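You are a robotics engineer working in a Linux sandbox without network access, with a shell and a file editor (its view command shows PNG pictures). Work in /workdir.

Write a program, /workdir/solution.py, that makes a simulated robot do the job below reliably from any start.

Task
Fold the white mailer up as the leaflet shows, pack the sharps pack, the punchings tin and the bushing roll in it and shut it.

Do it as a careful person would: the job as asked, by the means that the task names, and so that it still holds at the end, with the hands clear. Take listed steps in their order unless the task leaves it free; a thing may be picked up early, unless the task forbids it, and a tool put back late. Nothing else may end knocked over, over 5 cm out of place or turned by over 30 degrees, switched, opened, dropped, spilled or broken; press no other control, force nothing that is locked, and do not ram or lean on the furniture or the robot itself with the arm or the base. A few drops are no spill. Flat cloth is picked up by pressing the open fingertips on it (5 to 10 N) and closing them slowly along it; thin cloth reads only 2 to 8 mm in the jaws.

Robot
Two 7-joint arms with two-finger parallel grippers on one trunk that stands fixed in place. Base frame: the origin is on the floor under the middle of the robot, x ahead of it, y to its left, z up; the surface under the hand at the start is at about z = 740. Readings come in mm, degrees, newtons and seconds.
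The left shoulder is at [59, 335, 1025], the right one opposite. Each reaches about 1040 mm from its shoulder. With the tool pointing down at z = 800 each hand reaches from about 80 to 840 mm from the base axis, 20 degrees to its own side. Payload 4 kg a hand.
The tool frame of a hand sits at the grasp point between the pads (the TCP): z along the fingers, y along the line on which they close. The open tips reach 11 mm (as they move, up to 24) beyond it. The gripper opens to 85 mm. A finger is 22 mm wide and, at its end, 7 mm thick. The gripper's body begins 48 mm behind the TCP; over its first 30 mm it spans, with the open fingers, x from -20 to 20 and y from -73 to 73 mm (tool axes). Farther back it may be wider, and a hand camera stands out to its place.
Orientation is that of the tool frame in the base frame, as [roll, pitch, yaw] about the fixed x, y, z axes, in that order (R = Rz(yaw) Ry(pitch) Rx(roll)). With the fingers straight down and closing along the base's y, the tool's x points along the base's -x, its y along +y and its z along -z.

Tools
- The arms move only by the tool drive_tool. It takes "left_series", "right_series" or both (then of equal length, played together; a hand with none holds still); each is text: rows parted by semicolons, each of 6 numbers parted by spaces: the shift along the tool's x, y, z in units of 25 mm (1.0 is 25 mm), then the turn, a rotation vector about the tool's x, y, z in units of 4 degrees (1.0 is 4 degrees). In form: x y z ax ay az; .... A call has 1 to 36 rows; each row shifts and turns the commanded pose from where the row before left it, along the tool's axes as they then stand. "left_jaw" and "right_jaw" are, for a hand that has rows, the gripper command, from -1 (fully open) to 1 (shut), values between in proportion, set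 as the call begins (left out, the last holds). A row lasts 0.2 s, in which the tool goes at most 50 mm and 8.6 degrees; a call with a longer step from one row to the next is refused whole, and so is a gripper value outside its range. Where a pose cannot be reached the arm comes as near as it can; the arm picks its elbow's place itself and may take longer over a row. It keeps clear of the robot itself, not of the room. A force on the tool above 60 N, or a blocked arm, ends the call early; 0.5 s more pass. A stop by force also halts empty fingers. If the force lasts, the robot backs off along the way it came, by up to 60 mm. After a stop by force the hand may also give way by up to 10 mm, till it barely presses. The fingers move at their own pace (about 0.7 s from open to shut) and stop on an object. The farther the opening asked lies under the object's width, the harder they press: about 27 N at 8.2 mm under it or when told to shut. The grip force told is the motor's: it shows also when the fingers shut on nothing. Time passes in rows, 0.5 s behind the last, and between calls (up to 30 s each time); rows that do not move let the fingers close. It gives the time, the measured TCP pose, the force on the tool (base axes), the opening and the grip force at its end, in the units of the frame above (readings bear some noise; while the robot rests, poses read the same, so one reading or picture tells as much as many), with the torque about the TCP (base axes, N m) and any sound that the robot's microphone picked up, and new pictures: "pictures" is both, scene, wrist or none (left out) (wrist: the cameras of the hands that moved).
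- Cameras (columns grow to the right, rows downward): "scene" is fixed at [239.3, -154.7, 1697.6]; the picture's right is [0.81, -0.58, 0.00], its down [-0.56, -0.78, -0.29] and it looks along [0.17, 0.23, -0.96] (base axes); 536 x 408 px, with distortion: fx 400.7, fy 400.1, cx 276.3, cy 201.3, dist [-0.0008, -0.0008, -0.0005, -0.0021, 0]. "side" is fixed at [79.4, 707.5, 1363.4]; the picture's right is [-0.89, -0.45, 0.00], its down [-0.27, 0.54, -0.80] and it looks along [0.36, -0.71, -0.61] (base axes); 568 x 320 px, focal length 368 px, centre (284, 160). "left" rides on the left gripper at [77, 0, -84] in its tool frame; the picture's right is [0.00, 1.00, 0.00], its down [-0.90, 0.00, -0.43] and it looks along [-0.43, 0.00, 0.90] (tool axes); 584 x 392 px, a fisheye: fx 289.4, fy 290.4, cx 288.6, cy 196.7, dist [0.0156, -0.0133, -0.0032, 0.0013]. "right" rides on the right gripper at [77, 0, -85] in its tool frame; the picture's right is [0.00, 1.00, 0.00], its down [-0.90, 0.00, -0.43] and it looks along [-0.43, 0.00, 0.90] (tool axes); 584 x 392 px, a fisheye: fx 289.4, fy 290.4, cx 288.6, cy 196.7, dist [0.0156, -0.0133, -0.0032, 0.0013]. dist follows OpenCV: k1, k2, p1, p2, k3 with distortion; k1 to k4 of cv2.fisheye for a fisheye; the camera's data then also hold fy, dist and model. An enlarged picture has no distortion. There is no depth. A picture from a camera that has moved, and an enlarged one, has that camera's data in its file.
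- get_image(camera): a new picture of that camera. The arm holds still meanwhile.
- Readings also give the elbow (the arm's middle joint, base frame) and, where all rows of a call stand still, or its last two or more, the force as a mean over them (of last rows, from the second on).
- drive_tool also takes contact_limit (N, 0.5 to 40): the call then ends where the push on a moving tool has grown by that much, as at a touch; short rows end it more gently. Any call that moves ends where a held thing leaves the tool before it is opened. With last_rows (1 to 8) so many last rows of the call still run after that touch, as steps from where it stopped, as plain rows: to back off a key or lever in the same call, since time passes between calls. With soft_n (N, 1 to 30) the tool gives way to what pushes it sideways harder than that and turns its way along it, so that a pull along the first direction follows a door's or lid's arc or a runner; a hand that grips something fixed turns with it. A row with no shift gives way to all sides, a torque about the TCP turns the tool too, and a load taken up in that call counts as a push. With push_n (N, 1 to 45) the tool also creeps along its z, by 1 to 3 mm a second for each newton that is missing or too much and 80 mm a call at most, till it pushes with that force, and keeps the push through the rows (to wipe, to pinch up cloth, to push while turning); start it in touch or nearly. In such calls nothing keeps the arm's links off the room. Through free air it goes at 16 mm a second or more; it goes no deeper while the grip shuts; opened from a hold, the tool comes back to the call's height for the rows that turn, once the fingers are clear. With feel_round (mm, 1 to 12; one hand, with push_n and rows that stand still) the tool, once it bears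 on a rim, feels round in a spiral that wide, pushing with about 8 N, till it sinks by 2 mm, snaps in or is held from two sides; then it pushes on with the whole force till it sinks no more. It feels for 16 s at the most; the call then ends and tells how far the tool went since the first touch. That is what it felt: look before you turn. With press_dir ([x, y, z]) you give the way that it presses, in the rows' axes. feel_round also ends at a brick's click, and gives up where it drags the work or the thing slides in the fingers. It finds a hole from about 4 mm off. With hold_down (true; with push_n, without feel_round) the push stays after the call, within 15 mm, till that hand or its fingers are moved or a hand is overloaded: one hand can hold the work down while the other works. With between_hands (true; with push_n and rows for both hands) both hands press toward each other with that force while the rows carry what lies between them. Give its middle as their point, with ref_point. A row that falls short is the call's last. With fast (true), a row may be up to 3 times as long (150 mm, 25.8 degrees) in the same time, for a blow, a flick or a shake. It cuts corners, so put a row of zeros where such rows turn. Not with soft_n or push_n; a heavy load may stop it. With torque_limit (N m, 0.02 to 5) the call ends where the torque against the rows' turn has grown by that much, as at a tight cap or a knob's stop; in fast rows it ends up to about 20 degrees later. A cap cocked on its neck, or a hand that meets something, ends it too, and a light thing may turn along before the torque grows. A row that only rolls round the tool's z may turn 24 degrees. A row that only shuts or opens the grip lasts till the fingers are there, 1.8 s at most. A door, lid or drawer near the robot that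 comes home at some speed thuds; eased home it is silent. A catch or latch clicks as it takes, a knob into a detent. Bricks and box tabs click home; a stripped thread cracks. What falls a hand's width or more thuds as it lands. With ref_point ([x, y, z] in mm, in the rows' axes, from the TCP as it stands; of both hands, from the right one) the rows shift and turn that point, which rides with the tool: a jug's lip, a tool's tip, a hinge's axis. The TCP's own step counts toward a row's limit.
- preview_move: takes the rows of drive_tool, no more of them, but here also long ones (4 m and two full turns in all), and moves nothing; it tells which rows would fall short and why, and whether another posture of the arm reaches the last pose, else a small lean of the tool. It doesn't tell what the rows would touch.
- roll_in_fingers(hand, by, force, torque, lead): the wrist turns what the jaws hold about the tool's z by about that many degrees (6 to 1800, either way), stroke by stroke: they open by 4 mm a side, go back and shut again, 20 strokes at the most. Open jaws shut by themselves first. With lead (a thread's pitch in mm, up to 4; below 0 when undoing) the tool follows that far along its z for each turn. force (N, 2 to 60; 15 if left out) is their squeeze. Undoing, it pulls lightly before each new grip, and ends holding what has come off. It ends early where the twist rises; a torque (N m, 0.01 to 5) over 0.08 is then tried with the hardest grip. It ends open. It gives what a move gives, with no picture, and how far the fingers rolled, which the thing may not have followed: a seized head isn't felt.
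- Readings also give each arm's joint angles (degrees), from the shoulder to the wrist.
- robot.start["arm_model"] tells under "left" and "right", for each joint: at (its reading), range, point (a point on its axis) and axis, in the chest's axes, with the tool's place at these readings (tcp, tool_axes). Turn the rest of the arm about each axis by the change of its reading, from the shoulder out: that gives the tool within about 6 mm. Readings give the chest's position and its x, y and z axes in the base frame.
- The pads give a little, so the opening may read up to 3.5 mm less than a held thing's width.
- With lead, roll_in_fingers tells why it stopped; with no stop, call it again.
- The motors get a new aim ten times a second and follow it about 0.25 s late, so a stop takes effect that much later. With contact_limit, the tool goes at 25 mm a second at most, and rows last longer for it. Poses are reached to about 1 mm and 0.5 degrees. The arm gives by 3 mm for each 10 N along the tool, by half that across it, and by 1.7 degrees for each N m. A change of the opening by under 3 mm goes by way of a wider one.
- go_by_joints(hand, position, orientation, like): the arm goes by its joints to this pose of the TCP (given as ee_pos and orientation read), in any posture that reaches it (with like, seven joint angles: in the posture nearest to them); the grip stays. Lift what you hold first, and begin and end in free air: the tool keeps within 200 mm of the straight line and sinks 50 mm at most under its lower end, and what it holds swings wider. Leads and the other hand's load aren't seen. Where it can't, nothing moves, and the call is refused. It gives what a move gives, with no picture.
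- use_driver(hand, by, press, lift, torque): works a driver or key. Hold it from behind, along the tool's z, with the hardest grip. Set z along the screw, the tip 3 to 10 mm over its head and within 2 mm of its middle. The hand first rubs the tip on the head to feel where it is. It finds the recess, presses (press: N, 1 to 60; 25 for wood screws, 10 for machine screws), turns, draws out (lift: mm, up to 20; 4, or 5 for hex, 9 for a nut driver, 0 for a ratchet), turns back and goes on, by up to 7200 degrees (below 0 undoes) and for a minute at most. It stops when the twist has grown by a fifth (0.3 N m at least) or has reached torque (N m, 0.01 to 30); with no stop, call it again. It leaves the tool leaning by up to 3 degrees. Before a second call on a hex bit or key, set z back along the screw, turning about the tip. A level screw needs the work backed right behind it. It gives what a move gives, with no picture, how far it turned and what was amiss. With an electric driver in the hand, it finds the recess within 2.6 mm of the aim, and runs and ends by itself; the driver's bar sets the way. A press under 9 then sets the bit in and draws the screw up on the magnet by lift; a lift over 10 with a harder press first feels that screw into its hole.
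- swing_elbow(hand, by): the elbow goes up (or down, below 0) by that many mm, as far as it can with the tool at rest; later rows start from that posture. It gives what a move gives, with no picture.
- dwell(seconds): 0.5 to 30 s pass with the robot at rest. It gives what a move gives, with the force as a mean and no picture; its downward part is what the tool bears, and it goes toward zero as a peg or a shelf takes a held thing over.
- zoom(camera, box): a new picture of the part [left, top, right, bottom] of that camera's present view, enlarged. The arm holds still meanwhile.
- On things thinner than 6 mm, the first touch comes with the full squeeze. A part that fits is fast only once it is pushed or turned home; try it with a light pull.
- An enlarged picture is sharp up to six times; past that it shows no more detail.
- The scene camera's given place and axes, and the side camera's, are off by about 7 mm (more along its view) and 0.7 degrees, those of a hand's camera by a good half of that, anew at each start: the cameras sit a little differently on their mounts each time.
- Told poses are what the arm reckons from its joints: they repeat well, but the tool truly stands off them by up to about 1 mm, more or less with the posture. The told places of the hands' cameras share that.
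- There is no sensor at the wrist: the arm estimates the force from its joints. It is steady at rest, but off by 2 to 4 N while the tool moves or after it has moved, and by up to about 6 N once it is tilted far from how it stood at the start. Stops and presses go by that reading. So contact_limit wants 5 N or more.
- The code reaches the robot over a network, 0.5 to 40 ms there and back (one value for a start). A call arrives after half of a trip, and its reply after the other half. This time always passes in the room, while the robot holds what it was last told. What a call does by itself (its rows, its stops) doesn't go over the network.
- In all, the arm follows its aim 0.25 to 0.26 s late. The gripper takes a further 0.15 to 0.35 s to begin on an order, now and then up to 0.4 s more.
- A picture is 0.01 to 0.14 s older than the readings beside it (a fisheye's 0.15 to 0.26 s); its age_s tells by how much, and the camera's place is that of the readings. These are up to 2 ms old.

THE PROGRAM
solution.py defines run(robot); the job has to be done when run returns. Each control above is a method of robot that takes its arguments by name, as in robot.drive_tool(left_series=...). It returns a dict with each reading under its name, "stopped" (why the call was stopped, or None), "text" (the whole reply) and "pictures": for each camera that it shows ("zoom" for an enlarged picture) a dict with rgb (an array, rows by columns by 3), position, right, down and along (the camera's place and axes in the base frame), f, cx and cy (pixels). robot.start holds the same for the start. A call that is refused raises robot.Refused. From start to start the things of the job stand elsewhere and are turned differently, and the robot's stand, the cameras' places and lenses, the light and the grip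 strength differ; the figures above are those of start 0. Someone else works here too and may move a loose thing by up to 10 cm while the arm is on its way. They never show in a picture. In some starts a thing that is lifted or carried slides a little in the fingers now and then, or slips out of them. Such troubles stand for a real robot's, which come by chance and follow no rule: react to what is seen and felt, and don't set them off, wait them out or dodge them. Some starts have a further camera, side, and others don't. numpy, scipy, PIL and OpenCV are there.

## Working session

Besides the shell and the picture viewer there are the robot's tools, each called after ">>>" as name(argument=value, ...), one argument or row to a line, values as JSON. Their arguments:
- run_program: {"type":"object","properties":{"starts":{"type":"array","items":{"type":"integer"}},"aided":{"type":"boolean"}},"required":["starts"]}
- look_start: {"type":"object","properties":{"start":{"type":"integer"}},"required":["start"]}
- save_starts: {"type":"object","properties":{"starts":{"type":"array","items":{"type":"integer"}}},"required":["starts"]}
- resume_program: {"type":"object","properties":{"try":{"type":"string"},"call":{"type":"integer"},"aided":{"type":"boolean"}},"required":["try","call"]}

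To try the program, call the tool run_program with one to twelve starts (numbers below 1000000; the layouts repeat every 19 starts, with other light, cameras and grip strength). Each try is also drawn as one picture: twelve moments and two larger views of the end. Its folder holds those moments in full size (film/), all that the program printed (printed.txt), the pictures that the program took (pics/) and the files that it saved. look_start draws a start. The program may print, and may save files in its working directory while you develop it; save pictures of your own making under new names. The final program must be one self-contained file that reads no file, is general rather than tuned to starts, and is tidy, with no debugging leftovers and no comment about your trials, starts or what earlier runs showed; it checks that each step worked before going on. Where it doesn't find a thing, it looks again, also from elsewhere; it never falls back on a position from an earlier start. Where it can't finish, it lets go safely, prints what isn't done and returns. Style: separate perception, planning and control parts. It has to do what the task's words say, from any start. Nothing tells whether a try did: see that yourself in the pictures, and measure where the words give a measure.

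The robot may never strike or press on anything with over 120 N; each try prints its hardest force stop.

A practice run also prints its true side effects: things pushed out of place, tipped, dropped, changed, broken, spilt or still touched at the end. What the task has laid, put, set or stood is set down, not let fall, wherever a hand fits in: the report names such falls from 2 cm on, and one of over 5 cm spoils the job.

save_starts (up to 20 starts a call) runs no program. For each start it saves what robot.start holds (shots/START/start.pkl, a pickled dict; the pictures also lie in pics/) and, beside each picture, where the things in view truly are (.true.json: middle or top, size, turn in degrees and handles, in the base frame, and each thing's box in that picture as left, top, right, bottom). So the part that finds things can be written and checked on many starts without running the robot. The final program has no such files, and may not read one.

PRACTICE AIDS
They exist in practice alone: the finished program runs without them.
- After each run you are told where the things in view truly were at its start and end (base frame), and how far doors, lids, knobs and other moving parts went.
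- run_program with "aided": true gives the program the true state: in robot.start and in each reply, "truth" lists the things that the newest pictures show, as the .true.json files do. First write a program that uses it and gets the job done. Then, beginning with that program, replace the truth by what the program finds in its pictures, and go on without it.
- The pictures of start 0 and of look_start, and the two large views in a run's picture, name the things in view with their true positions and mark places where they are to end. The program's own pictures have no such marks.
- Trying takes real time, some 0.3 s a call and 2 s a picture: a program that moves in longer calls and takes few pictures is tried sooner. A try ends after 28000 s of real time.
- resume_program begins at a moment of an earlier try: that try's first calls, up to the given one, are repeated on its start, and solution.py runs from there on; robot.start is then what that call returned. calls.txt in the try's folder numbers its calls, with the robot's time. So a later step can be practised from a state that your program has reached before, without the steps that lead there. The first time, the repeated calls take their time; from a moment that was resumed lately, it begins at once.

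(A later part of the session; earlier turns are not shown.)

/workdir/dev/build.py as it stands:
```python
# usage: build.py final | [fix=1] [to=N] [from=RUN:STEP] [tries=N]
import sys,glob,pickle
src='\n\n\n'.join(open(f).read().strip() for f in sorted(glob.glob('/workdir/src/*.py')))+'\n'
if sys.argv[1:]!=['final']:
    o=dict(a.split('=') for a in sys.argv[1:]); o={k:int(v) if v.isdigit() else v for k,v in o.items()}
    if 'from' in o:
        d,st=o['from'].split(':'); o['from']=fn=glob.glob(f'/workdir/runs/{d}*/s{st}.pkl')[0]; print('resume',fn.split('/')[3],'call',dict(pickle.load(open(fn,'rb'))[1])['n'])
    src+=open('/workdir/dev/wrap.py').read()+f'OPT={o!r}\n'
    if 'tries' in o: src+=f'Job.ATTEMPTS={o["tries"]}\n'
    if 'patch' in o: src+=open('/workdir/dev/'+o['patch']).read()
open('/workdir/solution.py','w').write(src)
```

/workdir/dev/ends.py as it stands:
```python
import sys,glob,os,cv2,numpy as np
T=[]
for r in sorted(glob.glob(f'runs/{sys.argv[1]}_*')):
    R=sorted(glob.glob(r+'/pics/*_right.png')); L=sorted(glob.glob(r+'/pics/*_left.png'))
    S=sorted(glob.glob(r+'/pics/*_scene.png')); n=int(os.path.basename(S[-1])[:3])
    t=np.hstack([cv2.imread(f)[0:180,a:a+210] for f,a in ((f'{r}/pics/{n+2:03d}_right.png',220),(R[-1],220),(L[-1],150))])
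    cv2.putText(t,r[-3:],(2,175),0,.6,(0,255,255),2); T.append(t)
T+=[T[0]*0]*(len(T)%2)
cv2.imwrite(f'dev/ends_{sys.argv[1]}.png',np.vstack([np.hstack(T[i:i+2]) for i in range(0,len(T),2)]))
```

```bash
cd /workdir && diff -r src dev/src_068; cmp solution.py dev/solution_068.py; python dev/ends.py 068
```

```text
diff -r src/a_geometry.py dev/src_068/a_geometry.py
187,190d186
<     def flat(self):
<         return self.but(dict.fromkeys(PANELS, 0.0))
< 
<     @property
diff -r src/c_planning.py dev/src_068/c_planning.py
454,465d453
< def finger_room(mailer, item, spot):
<     """How far an item is from where the fingers have yet to come down to fold the mailer."""
<     room = np.inf
<     for side, s in SIDES.items():
<         for panel, x, y, radius in (("front wall", 25, -135, 20), ("back wall", 148, 188, 22),
<                                     (f"{side} back ear", 140, 130, 32),
<                                     (f"{side} outer wall", 165, -73, 22), (f"{side} outer wall", 222, 0, 20)):
<             if mailer[panel] < 45:
<                 room = min(room, item_distance(item, spot, mailer.to_base([s * x, y, 0])[:2]) - radius)
<     return room
< 
< 
474c462,465
<     return min(room, finger_room(route[-1].flat, item, spot))
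---
>     for x, y, radius in ((165, -73, 22), (148, 188, 22), (140, 130, 32), (222, 0, 20), (25, -135, 20)):
>         for s in (-1, 1):
>             room = min(room, item_distance(item, spot, route[-1].to_base([s * x, y, 0])[:2]) - radius)
>     return room
diff -r src/e_job.py dev/src_068/e_job.py
125,128d124
<     def plausible(self, item, spot):
<         """Whether an item may well have been shifted to this spot since it was last seen."""
<         return spot and norm(spot.xy - self.spots.get(item, spot).xy) < 130
< 
139c135
<             if self.plausible(item, spot):
---
>             if spot and norm(spot.xy - self.spots.get(item, spot).xy) < 130:
186,187d181
<             if self.mailer[f"{side} outer wall"] < 45:
<                 self.clear_way(side)
230,239d223
<     def clear_way(self, side):
<         """Sets aside what has since come to lie where the fingers are to work on this side."""
<         views = self.look([side])
<         for item in ITEMS:
<             spot, _ = self.eyes.find_on_desk(views, item, self.desk)
<             if self.plausible(item, spot) and finger_room(self.mailer, item, spot) < -3:
<                 self.spots[item] = spot
<                 self.set_aside(item, [self.mailer.flat])
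<                 self.stand_by("right")
< 
261,262c245
<         self.hands.move(side, way_there[:-1])
<         self.hands.lower(side, way_there[-1])
---
>         self.hands.move(side, way_there)
```

```bash
cd /workdir && cat src/e_job.py
```

```text
# ---------------------------------------------------------------------------------------------
# The job
# ---------------------------------------------------------------------------------------------

UPRIGHT = 82.0                     # on a wall that leans out more, the ears stick up into the side's fold


def folds(panel, low, high):
    return [{panel: angle} for angle in np.arange(low, high + 1, 3.0)]


def side_folds(side):
    """The ways in which a side may come to rest: locked, lifted, or rolled and sprung out."""
    strips = [f"{side} {strip}" for strip in ("outer wall", "wall top", "inner wall")]
    rests = [(90, 88, 91)] + [(outer, 0, 0) for outer in range(0, 55, 3)]
    rests += [(outer, 55, inner) for outer in range(38, 66, 3) for inner in (0, 25, 37, 49, 58)]
    return [dict(zip(strips, angles)) for angles in rests]


BACK_FOLDS = [{"back wall": back, "lid": lid} for back in range(65, 100, 6) for lid in range(-50, -10, 3)]
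BACK_FOLDS += [{"back wall": back, "lid": 0} for back in range(0, 65, 3)]
LID_FOLDS = [{"lid": lid, "tuck flap": 88 if lid > 64 else 48} for lid in range(-40, 100, 2)]


class Job:
    """The steps of the job. Each looks at what is left to do, does it and checks it, so that a
    step that fails can simply be taken again. Between steps a hand either stands by or holds."""

    ATTEMPTS, SLIPS = 4, 10                        # of one step, before the job is given up

    def __init__(self, robot):
        self.robot, self.hands, self.eyes = robot, Hands(robot), Eyes(robot)
        self.mailer, self.desk, self.spots = Mailer(x=np.mean(WORKSPACE[0])), None, {}
        self.loose = set()                         # panels that are bent but not yet held fast
        self.options = ()                          # the folds in which the last moves may have ended
        self.held_at = None
        self.failures = 0                          # of the present step

    def steps(self):
        steps = [("find the mailer and the things", self.survey),
                 ("lay the blank square", self.square_up),
                 ("fold up the front wall", self.fold_front_wall),
                 ("fold up the back wall", self.fold_back_wall)]
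        for side, end in (("right", "back"), ("right", "front"), ("left", "front"), ("left", "back")):
            steps.append((f"fold in the {side} {end} ear", partial(self.fold_ear, side, end)))
        for side in ("left", "right"):
            steps.append((f"roll and lock the {side} side", partial(self.fold_side, side)))
        for side in ("right", "left"):
            steps.append((f"fold in the {side} lid wing", partial(self.fold_wing, side)))
        steps.append(("fold the tuck flap", self.fold_tuck_flap))
        for item in ITEMS:
            steps.append((f"pack the {item.name}", partial(self.pack, item)))
        return steps + [("shut the lid", self.shut_lid)]

    def attempt(self, what, step):
        self.failures = slips = 0
        while self.failures < self.ATTEMPTS and slips < self.SLIPS:
            try:
                self.hands.stops = 0
                step()
                return True
            except (Trouble, self.robot.Refused) as trouble:
                print(f"Could not {what}: {trouble}")
                if isinstance(trouble, Slipped):
                    slips += 1
                else:
                    self.failures += 1
                self.withdraw()
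        return False

    def withdraw(self):
        """Lets go safely: each hand undoes its last moves, the holding one last, and stands by."""
        for hand in sorted(SIDES, key=lambda hand: hand in self.hands.pressing):
            for action in (self.hands.back_out, self.stand_by) if self.desk else ():
                try:
                    self.hands.stops = 0
                    action(hand)
                except (Trouble, self.robot.Refused) as trouble:
                    print(f"While the {hand} hand withdrew: {trouble}")

    def plan(self, side="right"):
        return Plan(self.mailer, side)

    # Looking

    def look(self, cameras=CAMERAS):
        self.hands.wait(0.5)
        return self.eyes.look(self.hands.reading, cameras)

    def track(self, cameras=SIDES):
        """Looks how the mailer now lies and is folded; gives how far it has shifted."""
        before, views = self.mailer.origin, self.look(cameras)
        fit = self.eyes.follow(views, self.mailer, sorted(self.loose), self.options)
        if not fit.sound:
            views = self.look()
            found = self.eyes.locate(views, self.mailer, 60).mailer
            fit = self.eyes.follow(views, found, sorted(self.loose), self.options)
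            require(fit.sound, "the mailer does not look as it should")
        self.mailer, self.options = fit.mailer, ()
        return norm(self.mailer.origin - before)

    def expect(self, angles, options):
        """Notes the folds that the next moves should leave, and the others that they might."""
        self.mailer, self.options = self.mailer.but(angles), options
        self.loose.update(angles)

    def check_fold(self, panel, least, complaint="it sprang back", cameras=SIDES):
        self.track(cameras)
        require(self.mailer[panel] > least, complaint)

    def survey(self):
        first_views = self.look()
        rough = self.eyes.locate(first_views, self.mailer, 180, CAMERAS)
        middle = rough.mailer["y"] if rough.sound else 100 * self.failures - 50
        for hand in SIDES:
            self.hands.take_posture(hand, overhead(hand, middle))
        views = self.look()
        fit = self.eyes.locate(views, rough.mailer, 180, CAMERAS)
        require(fit.sound, "no flat white blank is to be seen")
        self.mailer, self.desk = fit.mailer, self.eyes.desk(first_views + views, fit.mailer)
        require(self.desk, "no free table is to be seen round the blank")
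        for item in ITEMS:
            self.find(item, first_views + views)

    def plausible(self, item, spot):
        """Whether an item may well have been shifted to this spot since it was last seen."""
        return spot and norm(spot.xy - self.spots.get(item, spot).xy) < 130

    def find(self, item, views=None):
        """Looks for an item all over the desk, from one place after another. A likeness far from
        where the item was last seen counts only if no other place shows a better one."""
        sightings = []
        for lookout in [None] + lookouts(self.mailer, self.desk):
            if lookout:
                self.hands.move("right", [lookout])
            if lookout or not views:
                views = self.look()
            spot, score = self.eyes.find_on_desk(views, item, self.desk)
            if self.plausible(item, spot):
                break
            sightings.append((spot, score))
        else:
            spot = max(sightings, key=lambda sighting: sighting[1])[0]
        require(spot, f"the {item.name} is not to be seen")
        self.spots[item] = spot
        return spot

    def calibrate(self):
        """Finds how the cameras sit on their mounts, from the flat blank seen from several places."""
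        views = []
        for poses in zip(*(self.plan(hand).viewpoints() for hand in SIDES)):
            self.hands.move_together({hand: [pose] for hand, pose in zip(SIDES, poses)})
            views += self.look(SIDES)
        views += self.look(["scene"])
        fit = self.eyes.locate(views, self.mailer, 180)
        require(fit.count > 100, "the blank is not to be seen")
        for hand in SIDES:
            own = self.eyes.settle([view for view in views if view.camera == hand], fit.mailer, [hand])
            require(own.sound, "the blank does not look as it should")
        self.mailer = self.eyes.settle(views, fit.mailer, ["scene"]).mailer
        return views

    # Holding

    def stand_by(self, *hands):
        square = self.mailer.but({"yaw": SQUARE_YAW})
        self.hands.lift_off(*hands)
        self.hands.mark_clear(*hands)
        self.hands.move_together({hand: Plan(square, hand).way_to_standby(self.hands.aim[hand])
                                  for hand in hands})
        self.hands.mark_clear(*hands)

    def untwist(self):
        """An arm that has lost its posture regains it high over the box, or it would block the other."""
        for hand in filter(self.hands.twisted, SIDES):
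            self.hands.move(hand, [raised(self.hands.aim[hand], 170)])
            self.hands.take_posture(hand, raised(overhead(hand, self.mailer["y"]), 60))
            self.stand_by(hand)

    def hold(self, side, place):
        """The other hand presses the mailer to the table for the work on this side."""
        hand = other(side)
        if hand not in self.hands.pressing or self.held_at != place or self.hands.twisted(side):
            self.stand_by(*self.hands.pressing)
            self.untwist()
            if self.mailer[f"{side} outer wall"] < 45:
                self.clear_way(side)
            pose, opening, _ = self.plan(side).hold(place)
            self.hands.move(hand, [raised(pose, 80)], opening)
            self.track()
            pose, _, push = self.plan(side).hold(place)
            self.hands.move(hand, [raised(pose, 65)])
            self.hands.lower(hand, pose)
            self.hands.press(hand, push)
            self.held_at = place

    # Laying out

    def square_up(self):
        """Slides the blank to where both hands can work on it, after clearing its way."""
        if self.failures:
            self.survey()
        goal = work_place(self.mailer, self.desk, self.spots)
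        route = blank_route(self.mailer, goal, self.desk)
        for item in ITEMS:
            if working_room(route, item, self.spots[item]) < 0:
                self.set_aside(item, route)
        self.slide_blank(goal, Cage(route))
        views = self.calibrate()
        self.stand_by(*SIDES)
        offset, askew = norm(self.mailer.origin - goal.origin), wrap(self.mailer["yaw"] - SQUARE_YAW)
        require(offset < 10 and abs(askew) < 5, "it did not follow the fingers")
        for item in ITEMS:
            spot = self.find(item, views)
            require(working_room([self.mailer], item, spot) > -8, f"the {item.name} is in the way")
        self.stand_by("right")

    def slide_blank(self, goal, cage):
        self.hands.move_together(cage.paths([self.mailer], 10, 80), dict.fromkeys(SIDES, 0))
        require(self.track() < 25, "it has been moved")
        route = blank_route(self.mailer, goal, self.desk)
        self.hands.move_together(cage.paths(route[:1], 10, 10))
        self.hands.move_together(cage.paths(route[:1], 10), step=6)
        self.hands.move_together(cage.paths(route, 1.5), step=10)
        self.hands.move_together(cage.paths(route[-1:], 7, 2), step=6)
        self.hands.move_together(cage.paths(route[-1:], 7, 60))
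        self.hands.mark_clear(*SIDES)
        self.mailer = route[-1].but({"yaw": SQUARE_YAW})

    def clear_way(self, side):
        """Sets aside what has since come to lie where the fingers are to work on this side."""
        views = self.look([side])
        for item in ITEMS:
            spot, _ = self.eyes.find_on_desk(views, item, self.desk)
            if self.plausible(item, spot) and finger_room(self.mailer, item, spot) < -3:
                self.spots[item] = spot
                self.set_aside(item, [self.mailer.flat])
                self.stand_by("right")

    def set_aside(self, item, route):
        self.park(item, self.pick_up(item, -self.mailer["yaw"]), route)

    def park(self, item, grasp, route):
        """Puts the held item down in easy reach, clear of the others and of the mailer's route."""
        plan, spot = self.plan(), parking_spot(item, route, self.desk, self.spots)
        require(spot, f"there is no free place for the {item.name}")
        over_place = partial(plan.grasp, plan.local(spot), width=item.width, tilt=plan.tilt_to_reach(grasp))
        self.carry([raised(self.hands.aim["right"], 26), over_place(30)])
        self.set_down(item, over_place, 0)
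        self.spots[item] = spot

    # Folding

    def lift_edge(self, side, paths, panel, rest):
        """Lifts a flat panel, which should then rest at this angle. `paths` makes a plan's way
        there, stroke and way off."""
        self.hands.move(side, paths(self.plan(side))[0][:1], 0)
        self.track([side])
        way_there, stroke, way_off = paths(self.plan(side))
        self.expect({panel: rest}, folds(panel, 0, rest + 33))
        self.hands.move(side, way_there[:-1])
        self.hands.lower(side, way_there[-1])
        self.hands.move(side, stroke, step=6)
        self.hands.move(side, way_off, step=12)
        self.hands.mark_clear(side)

    def fold_front_wall(self):
        wall = "front wall"
        self.hold("right", "behind the front wall")
        if self.mailer[wall] <= 18:
            self.lift_edge("right", partial(Plan.front_lift, push=12 + 2 * self.failures), wall, 30)
            self.check_fold(wall, 18, "its edge slipped off the finger")
        way_in, way_out = self.plan().front_overfold(155 + 2 * self.failures)
        self.expect({wall: 88, "left front ear": -18, "right front ear": -18}, folds(wall, 0, 120))
        self.hands.move("right", way_in[:1], 0)
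        self.hands.move("right", way_in[1:], step=15)
        self.hands.wait(8)
        self.hands.move("right", way_out)
        self.stand_by("right")
        self.check_fold(wall, UPRIGHT)

    def fold_back_wall(self):
        wall, wing = "back wall", "right lid wing"
        if self.failures:
            self.track()
        if self.mailer[wall] < 15 and self.mailer[wing] <= 25:
            self.hold("right", "on the lid")
            self.hands.move("right", [raised(self.plan().wing_lift(0)[0][0], 40)])
            self.lift_edge("right", partial(Plan.wing_lift, push=10.5 + self.failures), wing, 36)
            self.hands.move("right", [raised(self.hands.aim["right"], 50)])
            self.check_fold(wing, 25, "the lid's wing slipped off the finger")
        self.hold("right", "out of the back wall's way")
        way_in, way_out = self.plan().back_overfold(155 + 2 * self.failures)
        self.pinch("right", way_in[0], 32, 41)
        self.expect({wall: 87, "lid": -33, wing: 12, "left back ear": -30, "right back ear": -30}, BACK_FOLDS)
        self.hands.move("right", way_in)
        self.hands.wait(2)
        self.hands.insist("right")
        self.hands.wait(7)
        self.hands.move("right", way_out)
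        self.unpinch("right", 32, 56)
        self.stand_by("right")
        self.check_fold(wall, UPRIGHT, cameras=["right", "scene"])

    def pinch(self, hand, pose, opening, run_up):
        self.hands.move(hand, [backed(pose, run_up + 40), backed(pose, run_up)], opening)
        self.hands.move(hand, [pose], step=20)
        require(1 < self.hands.grip(hand, 0) < 6, "the jaws missed the card")

    def unpinch(self, hand, opening, distance):
        self.hands.grip(hand, opening)
        self.hands.move(hand, [backed(self.hands.aim[hand], distance)])
        self.hands.mark_clear(hand)

    def crease_flap(self, side, flap, paths, opening, top):
        way_there, sweep, creasing, way_off = paths(opening, top)
        self.expect({flap: 92}, folds(flap, -45, 135))
        self.hands.move(side, way_there, opening)
        self.hands.move(side, sweep + [creasing], step=12)
        self.hands.grip(side, Plan.crease_opening(top))
        self.hands.wait(4 + 2 * self.failures)
        self.hands.grip(side, opening)
        self.hands.move(side, way_off, step=15)
        self.stand_by(side)

    def fold_ear(self, side, end):
        ear = f"{side} {end} ear"
        self.hold(side, "on the floor")
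        self.expect({}, folds(ear, -57, 0))
        self.track([side])
        self.crease_flap(side, ear, partial(self.plan(side).ear_fold, end), 34, 157 + 4 * self.failures)
        self.check_fold(ear, 80)

    def fold_side(self, side):
        outer, options = f"{side} outer wall", side_folds(side)
        self.hold(side, "on the floor")
        if self.mailer[outer] <= 10:
            self.lift_edge(side, partial(Plan.shoulder_lift, push=6 + self.failures), outer, 17)
            self.check_fold(outer, 10, "its edge slipped off the finger")
        self.hands.bear(other(side), -28 * EZ)
        plan = self.plan(side)
        self.expect(options[0], options)
        self.loose -= {*options[0], f"{side} front ear", f"{side} back ear"}
        if plan.mailer[outer] <= 80:
            self.hands.clicks = 0
            self.roll_side(plan)
        else:
            self.hands.move(side, [plan.astride(10, height) for height in (80, 24)], 23)
        self.lock_side(plan)
        self.check_fold(outer, 80, "it sprang open")
        require(self.hands.clicks, "its tabs did not click home")

    def roll_side(self, plan):
        side = plan.side
        if plan.mailer[f"{side} wall top"] < 20:
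            way_there, arc, way_back = plan.side_raise()
            roll = plan.side_roll(52)
            self.hands.move(side, way_there, 0)
            self.hands.move(side, arc, step=15)
            self.hands.move(side, way_back + roll[:1])
        else:
            roll = plan.side_regrip(52)
            self.hands.move(side, roll[:1])
        self.hands.grip(side, 52)
        self.hands.move(side, roll[1:], step=15)
        for opening, pose in plan.side_close():
            self.hands.grip(side, opening)
            self.hands.move(side, [pose])

    def lock_side(self, plan):
        """Squeezes the double wall shut, lifting a little so that its tabs slide over the floor,
        then draws them down into their slots and presses them home."""
        side, width = plan.side, self.hands.width(plan.side)
        for _ in range(8):
            self.hands.move(side, [plan.astride(max(width - 6, 10), 24)])
            self.hands.grip(side, max(width - 8, 0))
            self.hands.move(side, [plan.astride(max(width - 10, 10), 28)] * 3, 0)
            width = self.hands.width(side)
            if width < 10.2:
                break
            self.hands.grip(side, width + 1)
        self.hands.move(side, [plan.astride(10, 17)], 0, step=4)
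        self.hands.move(side, [plan.astride(10, 21)])
        self.unpinch(side, 22, 58)
        if width < 12:
            self.hands.grip(side, 0)
            self.hands.move(side, [plan.over_tabs()])
            self.hands.press(side, -22 * EZ)
        self.stand_by(side)

    def fold_wing(self, side, held_at="on the floor"):
        wing = f"{side} lid wing"
        self.hold(side, held_at)
        self.track([side])
        plan = self.plan(side)
        if self.mailer[wing] < 45:
            grip = partial(plan.wing_grip, tilt=plan.lid_tilt + 4)
            self.pinch(side, grip(0), 60, 90)
            self.expect({wing: 60}, folds(wing, 0, 90))
            self.hands.move(side, [grip(a) for a in (*range(8, 121, 8), *range(112, 55, -8))])
            self.unpinch(side, 38, 60)
        self.crease_flap(side, wing, plan.wing_fold, 38, 162 + 3 * self.failures)
        self.check_fold(wing, 88)

    def fold_tuck_flap(self):
        flap = "tuck flap"
        self.hold("left", "on the floor")
        plan = self.plan("left")
        angles = *np.linspace(self.mailer[flap], 104 + 8 * self.failures, 14), *range(96, 47, -8)
        path = [plan.tuck_grip(angle, plan.lid_tilt) for angle in angles]
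        self.pinch("left", path[0], 60, 80)
        self.expect({flap: 50}, folds(flap, 0, 90))
        self.hands.move("left", path)
        self.unpinch("left", 38, 90)
        self.stand_by("left", "right")
        self.check_fold(flap, 38)

    # Packing

    def in_box(self, item):
        return np.all(np.abs(self.plan().local(self.spots[item]).xy) < (FLOOR_X, FLOOR_Y))

    def obstacles(self, item):
        others = {thing: spot for thing, spot in self.spots.items() if thing is not item}
        return self.plan().obstacles(self.desk, others)

    def pick_up(self, item, liked):
        """Comes down over the item, looking again on the way, and grips it."""
        plan, height = self.plan(), 110
        for _ in range(8):
            grasp, opening, room = plan.choose_grasp(item, self.spots[item], self.obstacles(item), liked)
            require(room > 0, "the fingers have no room round it")
            over_item = partial(plan.grasp, grasp, width=item.width, tilt=plan.tilt_to_reach(grasp))
            self.hands.move("right", [over_item(max(height, 45)), over_item(height)], opening)
            if height == GRIP_HEIGHT:
                require(abs(self.hands.grip("right", 0) - item.width) < 5, "the jaws missed it")
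                return grasp
            spot = self.eyes.find_near(self.look(["right"]), item, self.spots[item].xy)
            if spot:
                self.spots[item], height = spot, 45 if height > 45 else GRIP_HEIGHT
            else:
                height = 110
                self.hands.move("right", [over_item(height)])
                self.find(item)
        raise Trouble("it is not where it seemed to be")

    def carry(self, path, **options):
        self.hands.move("right", path, carrying=True, **options)

    def set_down(self, item, over_place, floor):
        """`over_place` gives the hand's pose for a height of the fingertips."""
        self.hands.lower("right", over_place(floor + GRIP_HEIGHT + 7), carrying=True)
        self.carry([over_place(floor + GRIP_HEIGHT - 0.8)], step=5)
        self.hands.grip("right", item.width + 6)
        self.hands.mark_clear("right")
        self.hands.move("right", [over_place(70)])
        self.hands.mark_clear("right")

    def pack(self, item):
        self.untwist()
        self.track()
        self.find(item)
        if not self.in_box(item):
            self.make_room(item)
            self.put_in(item)
        self.check_packed(item)
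        if self.plan().shortfall(item, self.spots[item]) > 8:
            self.push_aside(item)

    def make_room(self, item):
        """Sets aside the things still to be packed that leave the fingers no room round this one."""
        for thing in ITEMS[ITEMS.index(item) + 1:]:
            room = self.plan().choose_grasp(item, self.spots[item], self.obstacles(item), 180)[-1]
            if room <= 1 and item_gap(item, self.spots[item], thing, self.spots[thing]) < 25:
                self.set_aside(thing, [self.mailer])

    def put_in(self, item):
        berth = self.plan().choose_berth(item, self.obstacles(item))
        require(berth, "there is no room for it in the box")
        grasp = self.pick_up(item, berth.yaw)
        if norm(self.plan().tilt_to_reach(grasp)) > 3:    # a leaning hand does not fit into the box
            self.park(item, grasp, [self.mailer])
            grasp = self.pick_up(item, berth.yaw)
        self.carry(self.plan().way_to_gate(grasp, berth.yaw, 30, item.width))
        self.carry(self.plan().way_into_box(berth, item.width)[:1])
        self.track()
        self.carry(self.plan().way_into_box(berth, item.width))
        self.set_down(item, partial(self.plan().grasp, berth, width=item.width), 2 * HALF_CARD)

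    def push_aside(self, item):
        self.hold("right", "on the far side wall")
        self.check_packed(item)
        way_there, behind, stroke = self.plan().push(item, self.spots[item])
        self.hands.move("right", way_there, 0)
        self.hands.lower("right", behind)
        self.hands.move("right", stroke, step=12)
        self.stand_by("right")
        self.stand_by("left")
        self.check_packed(item)
        require(self.plan().shortfall(item, self.spots[item]) < 8, "it did not slide aside")

    def check_packed(self, item):
        self.stand_by("right")
        self.track()
        spot = self.eyes.find_near(self.look(), item, self.mailer.origin[:2], 90)
        require(spot, "it is not to be seen in the box")
        self.spots[item] = spot
        require(self.in_box(item), "it lies outside the box")

    # Shutting

    def shut_lid(self):
        self.track(CAMERAS)
        for side in SIDES:
            if self.mailer[f"{side} lid wing"] < 88 and self.plan().lid_tilt < 15:
                self.fold_wing(side, "on the far side wall")
        self.hold("right", "on the far side wall")
        self.track()
        plan = self.plan()
        press, way_off = plan.lid_press()
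        self.expect({"back wall": 89, "lid": 91, "tuck flap": 88}, LID_FOLDS)
        self.loose = {"back wall", "lid"}
        if plan.mailer["tuck flap"] < 80:
            way_there, stroke = plan.lid_close(9 + 3 * self.failures)
            self.hands.move("right", way_there, LID_OPENING)
            self.hands.move("right", stroke, touch=20)
        else:
            self.hands.move("right", way_off[::-1], LID_OPENING)
        self.hands.move("right", press, step=6)
        self.hands.wait(8)
        self.hands.move("right", way_off)
        self.stand_by("right")
        self.stand_by("left")
        self.track()
        require(self.plan().lid_tilt > 86, "it did not stay down")


def run(robot):
    job = Job(robot)
    steps = job.steps()
    for index, (what, step) in enumerate(steps):
        if not job.attempt(what, step):
            print("Not done:", "; ".join(what for what, _ in steps[index:]))
            return
    print("The mailer is folded, packed and shut.")
```

View /workdir/dev/ends_068.png

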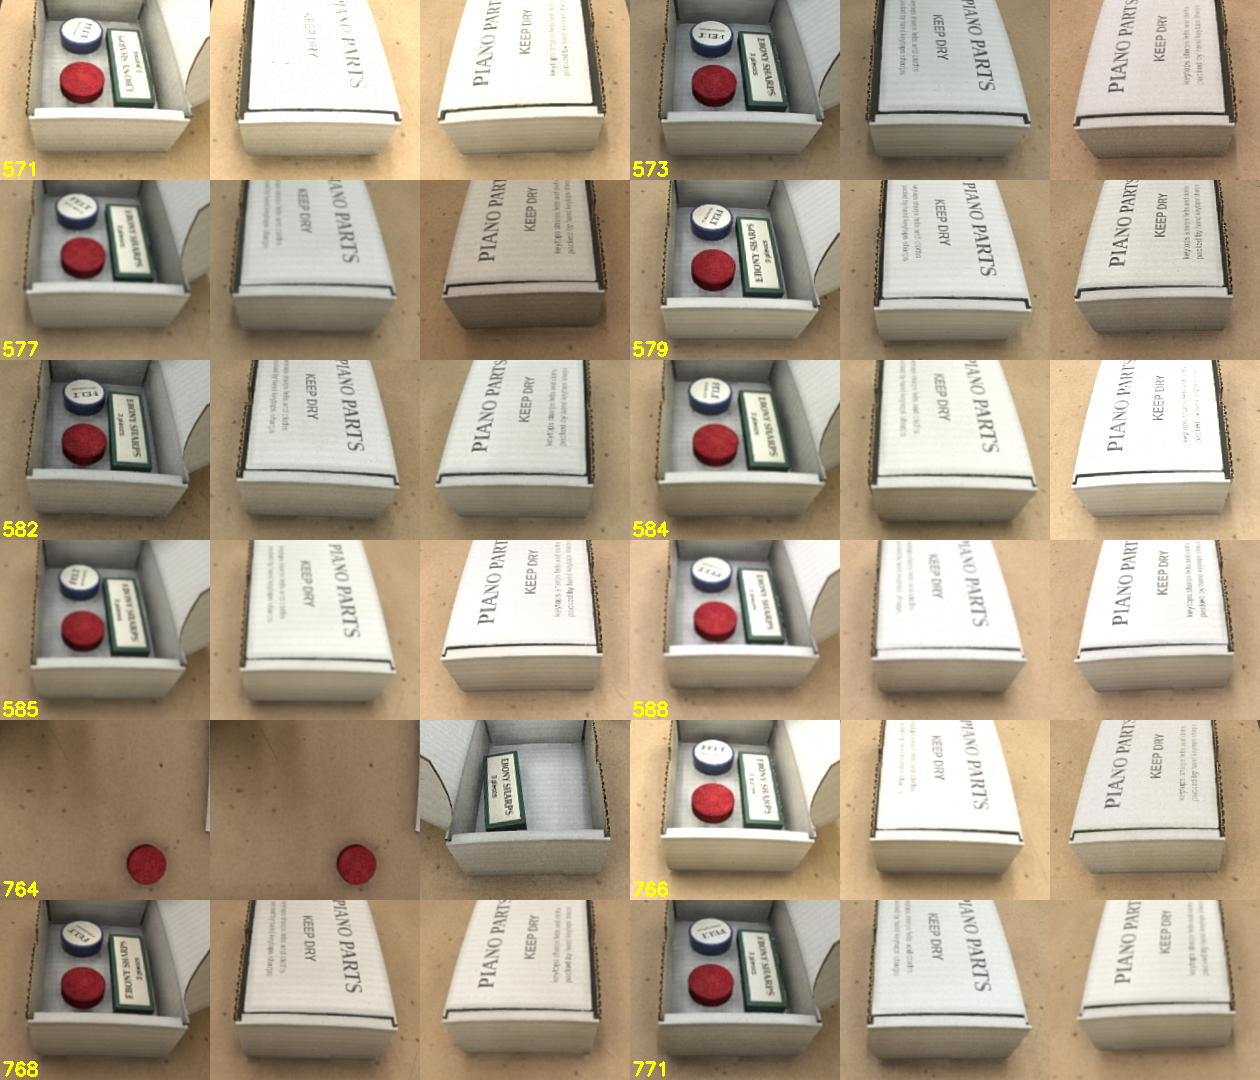

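```bash
cd /workdir && cat dev/dry.py | head -80; cat src/d_control.py; sed -n 445,500p src/c_planning.py
```

```text
exec(open('/workdir/dev/off.py').read())
def require(c,m): pass
for s in map(int,sys.argv[1:]):
    st=pickle.load(open(f'shots/{s}/start.pkl','rb'))
    class R:
        start=st; Refused=KeyboardInterrupt; z=dict(st); t=0; far=0; near=999; n=0
        def get_image(s,camera): R.n+=1; return st
        def dwell(s,seconds): R.t+=seconds; return dict(s.z)
        def go_by_joints(s,hand,position,orientation,like): s.z[hand+'_ee_pos']=position; s.z[hand+'_orientation']=orientation; return dict(s.z)
        def drive_tool(s,**k):
            for h,sg in SIDES.items():
                if h+'_series' not in k: continue
                p=vec(*s.z[h+'_ee_pos']); A=Rotation.from_euler('xyz',s.z[h+'_orientation'],degrees=True).as_matrix()
                rows=[np.array(r.split(),float) for r in k[h+'_series'].split(';')]; assert len(rows)<=36
                for r in rows:
                    assert norm(r[:3])<=2 and norm(r[3:])<=2.15; p=p+A@r[:3]*25; A=A@turn(r[3:]*4)
                    d=norm(p-310*A[:,2]-vec(59,-335*sg,1025)); R.far=max(R.far,d); R.near=min(R.near,d)
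                s.z[h+'_ee_pos']=p; s.z[h+'_orientation']=Rotation.from_matrix(A).as_euler('xyz',degrees=True)
                if h+'_jaw' in k: s.z[h+'_width']=(1-k[h+'_jaw'])*42.5
            R.t+=0.5+0.2*len(rows); return dict(s.z)
    def press(s,h,push): s.pressing[h]=Press(s.aim[h],0,push)
    Hands.bear=lambda *a:0
    Hands.press=press; j=Job(R())
    cnt={}
    def fn(v,i,xy,within=25):
        if within<50: return Spot(xy,j.spots[i].yaw)
        cnt[i]=cnt.get(i,0)+1; p=BERTHS[i].xy.copy()
        if cnt[i]>2: p=p+PUSHES[i][0]*(PUSHES[i][1]-PUSHES[i][0]@p)
        return Spot(j.mailer.to_base([*p,0])[:2],90)
    for i,(w,f) in enumerate(j.steps()):
        R.far=0;R.near=999; f(); "pack" in w and print({i.name:j.plan().local(p) for i,p in j.spots.items()})
        if R.far>700 or R.near<300: print(s,w,round(R.near),round(R.far))
        j.eyes.follow=lambda v,m,l,o=():Fit(m,1,99); j.eyes.settle=j.eyes.locate=lambda v,m,*a,**k:Fit(m,1,99); j.eyes.find_near=fn; j.eyes.find_on_desk=lambda v,i,d:(j.spots[i],1)
    print(s,'t',R.t,'pics',R.n)
# ---------------------------------------------------------------------------------------------
# Control
# ---------------------------------------------------------------------------------------------

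Press = namedtuple("Press", "start free push")   # the pose and the force reading before it, and its force


class Trouble(Exception):
    """A step did not work."""


class Slipped(Trouble):
    """What the fingers held has left them."""


def require(condition, complaint):
    if not condition:
        raise Trouble(complaint)


def swing_between(hand, a, b):
    """The turn from one pose to another. In a half turn the camera passes on the side away from
    the shoulder, where the wrist has no stop."""
    swing = rotvec_of(a.axes.T @ b.axes)
    if norm(swing) > 150 and abs(wrist_roll(hand, Pose(a.position, a.axes @ turn(swing / 2)))) > 90:
        return swing * (1 - 360 / norm(swing))
    return swing


def interpolate(paths, step):
    """Splits the hands' paths into equally many rows of at most this length and 8 degrees."""
    rows = {hand: [] for hand in paths}
    for k in range(1, max(len(path) for path in paths.values())):
        legs = {}
        for hand, path in paths.items():
            a, b = path[min(k - 1, len(path) - 1)], path[min(k, len(path) - 1)]
            legs[hand] = a, b.position - a.position, swing_between(hand, a, b)
        longest = max(max(norm(shift) / step, norm(swing) / 8) for _, shift, swing in legs.values())
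        count = max(np.ceil(longest - 1e-6), 1)
        for hand, (a, shift, swing) in legs.items():
            rows[hand] += [Pose(a.position + t * shift, a.axes @ turn(t * swing))
                           for t in np.arange(1, count + 1) / count]
    return rows


def series_text(poses):
    rows = [(*(a.axes.T @ (b.position - a.position) / 25), *(rotvec_of(a.axes.T @ b.axes) / 4))
            for a, b in zip(poses, poses[1:])]
    return ";".join(" ".join(f"{value:.5f}" for value in row) for row in rows)


class Hands:
    """Moves the arms through absolute poses and keeps track of what they were last told."""

    ROWS = 36                                         # in one call
    STOPS = 20                                        # that are got over, before it counts as trouble
    STIFFNESS = vec(1.5, 1.5, 2.6)                    # N/mm at the fingertips
    POSTURE = [-10, 30, -40, 85, 18, 72, 55]          # elbow up, wrist in the middle of its range

    def __init__(self, robot):
        self.robot, self.reading = robot, robot.start
        self.aim = {hand: self.pose(hand) for hand in SIDES}
        self.opening = {hand: self.width(hand) for hand in SIDES}
        self.trail = {hand: [] for hand in SIDES}     # the way back to where the hand was last clear
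        self.pressing = {}
        self.clicks = self.stops = 0

    def pose(self, hand):
        axes = Rotation.from_euler("xyz", self.reading[f"{hand}_orientation"], degrees=True).as_matrix()
        return Pose(vec(*self.reading[f"{hand}_ee_pos"]), axes)

    def force(self, hand):
        return vec(*self.reading[f"{hand}_contact_force"])

    def width(self, hand):
        return self.reading[f"{hand}_width"]

    def twisted(self, hand):
        """Whether the elbow has swung inward or the wrist has flipped over."""
        joints = self.reading[f"{hand}_joint angles"]
        return joints[2] > 0 or abs(joints[4]) > 80

    def note(self, reading):
        self.reading = reading
        self.clicks += reading["text"].count("click")

    def take_posture(self, hand, pose):
        orientation = Rotation.from_matrix(pose.axes).as_euler("xyz", degrees=True)
        self.note(self.robot.go_by_joints(hand=hand, position=pose.position.tolist(),
                                          orientation=orientation.tolist(), like=self.POSTURE))
        self.aim[hand] = self.pose(hand)
        self.mark_clear(hand)

    def mark_clear(self, *hands):
        """These hands are free to rise: they need never back out farther than to here."""
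        self.trail.update({hand: [] for hand in hands})

    def move(self, hand, path, opening=None, **options):
        self.move_together({hand: path}, {} if opening is None else {hand: opening}, **options)

    def move_together(self, paths, openings=None, step=40.0, touch=None, carrying=False):
        """Follows the paths at `step` mm a row. A push that grows by `touch` (N) is trouble."""
        openings = openings or {}
        self.opening.update(openings)
        while any(paths.values()):
            rows = interpolate({hand: [self.aim[hand], *path] for hand, path in paths.items()}, step)
            batch = {hand: poses[:self.ROWS] for hand, poses in rows.items()}
            done, stop = self.drive(batch, openings, touch)
            paths = {hand: poses[done:] for hand, poses in rows.items()}
            if not stop:
                continue
            lost = self.reset_aims(paths)
            self.stops += 1
            require(self.stops <= self.STOPS, f"an arm keeps stopping ({stop})")
            if stop == "out of reach":
                short = max(norm(lost.pop(hand).position - self.aim[hand].position) for hand in paths)
                require(short < 20 and any(paths.values()), "a pose is out of the arm's reach")
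            elif "held thing" not in stop:
                raise Trouble(f"an arm met something ({stop})")
            elif carrying:
                self.mark_clear(*paths)
                raise Slipped("it slipped out of the fingers")
            self.move_together({hand: [pose] for hand, pose in lost.items()}, openings, step=10)
            for hand in set(self.pressing) - set(paths):
                self.bear(hand, self.pressing[hand].push)

    def reset_aims(self, moved):
        """After a stop the robot aims where it stands, unless a hand is still felt to press.
        Gives the aims that are lost."""
        lost = {hand: self.aim[hand] for hand in SIDES if hand in moved or not self.bears(hand)}
        self.aim.update({hand: self.pose(hand) for hand in lost})
        return lost

    def drive(self, rows, openings, touch):
        """One call of the robot. Gives how many of its rows were begun, and why it ended early."""
        order = {f"{hand}_series": series_text([self.aim[hand], *poses]) for hand, poses in rows.items()}
        for hand in set(openings) & set(rows):
            order[f"{hand}_jaw"] = float(np.clip(1 - openings[hand] / 42.5, -1, 1))
        if touch:
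            order["contact_limit"] = touch
        self.note(self.robot.drive_tool(**order))
        _, fell_short, details = self.reading["text"].partition("out of reach")
        row = re.search(r"row (\d+)", self.reading["stopped"] or details)
        done = min(int(row.group(1)) if row else self.ROWS, *(len(poses) for poses in rows.values()))
        for hand, poses in rows.items():
            self.trail[hand] += [(self.opening[hand], pose) for pose in [self.aim[hand], *poses[:done - 1]]]
            self.aim[hand] = poses[done - 1]
        return done, self.reading["stopped"] or fell_short

    def lower(self, hand, pose, **options):
        """Goes to a pose gently, ready to stop at anything in the way."""
        self.move(hand, [pose], touch=12, **options)

    def grip(self, hand, opening):
        """Sets the jaws, waits for them and gives the opening that they reach."""
        self.move(hand, [self.aim[hand]] * 2, opening)
        return self.width(hand)

    def wait(self, seconds):
        self.note(self.robot.dwell(seconds=seconds))

    def insist(self, hand):
        """Aims lower by as much as the arm has given way upward under its load."""
        given = self.pose(hand).position[2] - self.aim[hand].position[2]
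        self.move(hand, [raised(self.aim[hand], -np.clip(given, 0, 10))], step=3)

    def press(self, hand, push):
        """From just over a surface, bears on it with this force and stays so."""
        self.pressing[hand] = Press(self.aim[hand], self.force(hand), push)
        self.move(hand, [raised(self.aim[hand], push[2] / self.STIFFNESS[2] - HOVER)], step=6)
        self.bear(hand, push)

    def bear(self, hand, push):
        """Sets the force of a hand that presses."""
        press = self.pressing[hand] = self.pressing[hand]._replace(push=push)
        for _ in range(3):
            excess = self.force(hand) - press.free + push
            if np.all(np.abs(excess) < (1.5, 1.5, 4)):
                break
            self.move(hand, [shifted(self.aim[hand], np.clip(excess / self.STIFFNESS, -8, 8))], step=6)
        require(self.bears(hand), "the pressing finger found nothing under it")

    def bears(self, hand):
        press = self.pressing.get(hand)
        return press and self.force(hand)[2] - press.free[2] > -0.4 * press.push[2]

    def lift_off(self, *hands):
        paths = {hand: [self.pressing.pop(hand).start] for hand in hands if hand in self.pressing}
        self.move_together(paths, step=8)

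    def back_out(self, hand):
        """Goes back the way that the hand came, with the jaws as they were on it."""
        self.pressing.pop(hand, None)
        for opening, stretch in groupby(self.trail[hand][::-1], key=lambda entry: entry[0]):
            self.grip(hand, opening)
            self.move(hand, [pose for _, pose in stretch])
        self.mark_clear(hand)


        state = mailer.but({key: (1 - t) * mailer[key] + t * goal[key] for key in "xy"})
        state["yaw"] = mailer["yaw"] + t * swing
        corners = np.vstack(state.outlines())[:, :2]
        inward = (np.maximum(vec(desk.near - 70, desk.right + 5) - corners.min(axis=0), 0)
                  + np.minimum(vec(desk.far - 5, desk.left + 10) - corners.max(axis=0), 0))
        route.append(state.but({"x": state["x"] + inward[0], "y": state["y"] + inward[1]}))
    return [mailer] + route


def finger_room(mailer, item, spot):
    """How far an item is from where the fingers have yet to come down to fold the mailer."""
    room = np.inf
    for side, s in SIDES.items():
        for panel, x, y, radius in (("front wall", 25, -135, 20), ("back wall", 148, 188, 22),
                                    (f"{side} back ear", 140, 130, 32),
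                                    (f"{side} outer wall", 165, -73, 22), (f"{side} outer wall", 222, 0, 20)):
            if mailer[panel] < 45:
                room = min(room, item_distance(item, spot, mailer.to_base([s * x, y, 0])[:2]) - radius)
    return room


def working_room(route, item, spot):
    """How far an item is from the sliding blank, and from the fingers that will work round it."""
    rim = item_rim(item, spot)
    room = min(-depth_in(outline[:, :2], rim).max() - 6 for state in route[1::2] + route[-1:]
               for outline in state.outlines())
    for signs in Cage(route[:1] + route[-1:]).signs.values():
        for state in route:
            room = min(room, item_distance(item, spot, state.to_base((NOTCH + 18) * signs)[:2]) - 20)
    return min(room, finger_room(route[-1].flat, item, spot))


def work_place(mailer, desk, spots):
    """Where the blank is best folded: square to the robot, in reach, with room round it."""
    x = min(max(405, desk.near + 122), desk.far - 295)
    highest = min(desk.left - 245, 175)
    options = [mailer.but({"x": x, "y": y, "yaw": SQUARE_YAW}) for y in highest - np.arange(0, 150, 10)]

    def merit(state):
        rooms = [working_room([state], item, spot) for item, spot in spots.items()]
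        return min(rooms + [30]) - 0.05 * abs(state["y"] - 100)

    return max(options, key=merit)


def parking_spot(item, route, desk, spots):
    """A free place for an item, in easy reach and clear of the mailer on this route, or None."""
    neighbours = [(thing, place) for thing, place in spots.items() if thing is not item]

    def merit(spot):
        rooms = [item_gap(item, spot, *neighbour) - 15 for neighbour in neighbours]
        return min(*rooms, working_room(route, item, spot), 25) - 0.02 * norm(spot.xy - spots[item].xy)

    cells = grid((desk.near + 70, min(desk.far - 70, 680)), (desk.right + 65, route[-1]["y"] - 200), 25)
    return max((Spot(xy, 0.0) for xy in cells.reshape(-1, 2)), key=merit, default=None)
```

```bash
cd /workdir && timeout 200 python dev/dry.py 9; awk 'length>110{print FILENAME": "FNR}' src/*.py; python dev/build.py final; python -m pyflakes solution.py 2>/dev/null; wc solution.py
```

```text
9 lay the blank square 270 689
9 fold up the back wall 277 678
9 fold in the right back ear 277 496
9 roll and lock the left side 267 462
{'sharps pack': Spot(xy=array([ 0., 33.]), yaw=180.0), 'punchings tin': Spot(xy=array([230., 210.]), yaw=90.0), 'bushing roll': Spot(xy=array([305., -50.]), yaw=90.0)}
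{'sharps pack': Spot(xy=array([ 0., 33.]), yaw=180.0), 'punchings tin': Spot(xy=array([-49., -18.]), yaw=180.0), 'bushing roll': Spot(xy=array([305., -50.]), yaw=90.0)}
{'sharps pack': Spot(xy=array([ 0., 33.]), yaw=180.0), 'punchings tin': Spot(xy=array([-49., -18.]), yaw=180.0), 'bushing roll': Spot(xy=array([ 22., -16.]), yaw=180.0)}
9 t 588.1999999999991 pics 156
 1894 10848 91858 solution.py
```

>>> run_program(
  starts=[764],
)

```text
start 764: the program ran to its end; ended at 870 s after 589 calls; force stops 0; side effects: none; picture: runs/069_start764/film.png
truly, at the start (base frame, mm): white mailer middle [319.0, 162.0, 741.0], turned -64.0 degrees; sharps pack middle [500.0, -91.0, 748.0], turned -3.0 degrees; white mailer inside top [323.0, 164.0, 743.0], turned -64.0 degrees; punchings tin middle [576.0, 47.0, 749.0], turned -41.0 degrees; bushing roll middle [611.0, -81.0, 748.0], turned -70.0 degrees; small cleaner bottle middle [487.0, -450.0, 786.0], turned -90.0 degrees; care kit case middle [417.0, -245.0, 754.0], turned -90.0 degrees; polish bottle middle [497.0, -540.0, 791.0], turned -90.0 degrees; white mailer left lid wing middle [431.0, 333.0, 741.0], turned to 0.0 degrees (shut 90.0, open 0.0); humidity gauge middle [347.0, -450.0, 755.0], turned -90.0 degrees; white mailer lid middle [476.0, 239.0, 741.0], turned to -0.0 degrees (shut 90.0, open 0.0); oil bottle middle [392.0, -535.0, 780.0], turned -90.0 degrees; white mailer left back ear middle [346.0, 305.0, 741.0], turned to 0.0 degrees (shut 90.0, open 0.0); white mailer tuck flap middle [550.0, 276.0, 741.0], turned to -0.0 degrees (shut 90.0, open 0.0); white mailer back wall middle [398.0, 201.0, 741.0], turned to -0.0 degrees (shut 90.0, open 0.0); white mailer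 left outer wall middle [265.0, 272.0, 741.0], turned to -0.0 degrees (shut 90.0, open 0.0)
truly, at the end (base frame, mm): white mailer middle [377.0, 144.0, 741.0], turned -89.0 degrees; sharps pack middle [409.0, 143.0, 751.0], turned 91.0 degrees; white mailer inside top [381.0, 144.0, 743.0], turned -89.0 degrees; punchings tin middle [359.0, 192.0, 752.0], turned -48.0 degrees; bushing roll middle [362.0, 121.0, 751.0], turned -60.0 degrees; white mailer right wall top middle [378.0, 54.0, 799.0], turned to 93.6 degrees (shut 90.0, open 0.0); white mailer left wall top middle [375.0, 234.0, 799.0], turned to 92.4 degrees (shut 90.0, open 0.0); white mailer right front ear middle [345.0, 53.0, 770.0], turned to 89.5 degrees (shut 90.0, open 0.0); white mailer right outer wall middle [378.0, 50.0, 771.0], turned to 89.5 degrees (shut 90.0, open 0.0); white mailer left outer wall middle [375.0, 237.0, 771.0], turned to 89.5 degrees (shut 90.0, open 0.0); white mailer left front ear middle [342.0, 233.0, 770.0], turned to 89.5 degrees (shut 90.0, open 0.0); white mailer right inner wall middle [378.0, 57.0, 771.0], turned to 85.7 degrees (shut 90.0, open 0.0); white mailer right lid wing middle [378.0, 64.0, 777.0], turned to 95.9 degrees (shut 90.0, open 0.0); white mailer left inner wall middle [375.0, 230.0, 771.0], turned to 86.9 degrees (shut 90.0, open 0.0); white mailer left lid wing middle [375.0, 225.0, 777.0], turned to 93.0 degrees (shut 90.0, open 0.0); white mailer right back ear middle [411.0, 54.0, 769.0], turned to 89.5 degrees (shut 90.0, open 0.0)
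truly, parts that move: white mailer left lid wing turns from 90 (shut) to 0 (open) degrees: 0 at the start, 0 to 159.9 on the way, 93 at the end; white mailer lid turns from 90 (shut) to 0 (open) degrees: -0 at the start, -67.8 to 90 on the way, 90 at the end; white mailer left back ear turns from 90 (shut) to 0 (open) degrees: 0 at the start, -74.6 to 156.6 on the way, 89.5 at the end; white mailer tuck flap turns from 90 (shut) to 0 (open) degrees: -0 at the start, -0.8 to 113.1 on the way, 89.6 at the end; white mailer back wall turns from 90 (shut) to 0 (open) degrees: -0 at the start, -0 to 159.9 on the way, 91.3 at the end; white mailer left outer wall turns from 90 (shut) to 0 (open) degrees: -0 at the start, -0 to 90.4 on the way, 89.5 at the end; white mailer right inner wall turns from 90 (shut) to 0 (open) degrees: 0 at the start, 0 to 110 on the way, 85.7 at the end; white mailer right wall top turns from 90 (shut) to 0 (open) degrees: 0 at the start, -1.3 to 99.4 on the way, 93.6 at the end
Could not shut the lid: it did not stay down
The mailer is folded, packed and shut.
```

```bash
cd /workdir; cp solution.py dev/solution_069.py; rm -rf dev/src_069; cp -r src dev/src_069; python dev/ends.py 069; ls -l --time-style=full-iso runs/069_start764 | head; uptime; nproc
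```

```text
total 1508
-rw-r--r-- 1 agent agent   12716 1970-01-01 00:00:00.000000000 +0000 calls.txt
drwxr-xr-x 2 agent agent    4096 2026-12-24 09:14:20.711025719 +0000 film
-rw-r--r-- 1 agent agent 1410766 1970-01-01 00:00:00.000000000 +0000 film.png
drwxr-xr-x 2 agent agent   12288 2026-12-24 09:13:51.412921731 +0000 pics
-rw-r--r-- 1 agent agent      84 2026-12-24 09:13:52.351024363 +0000 printed.txt
-rw-r--r-- 1 agent agent   91858 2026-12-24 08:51:38.383769065 +0000 solution.py
 09:14:31 up 22:10,  0 users,  load average: 0.04, 0.05, 0.09
2
```

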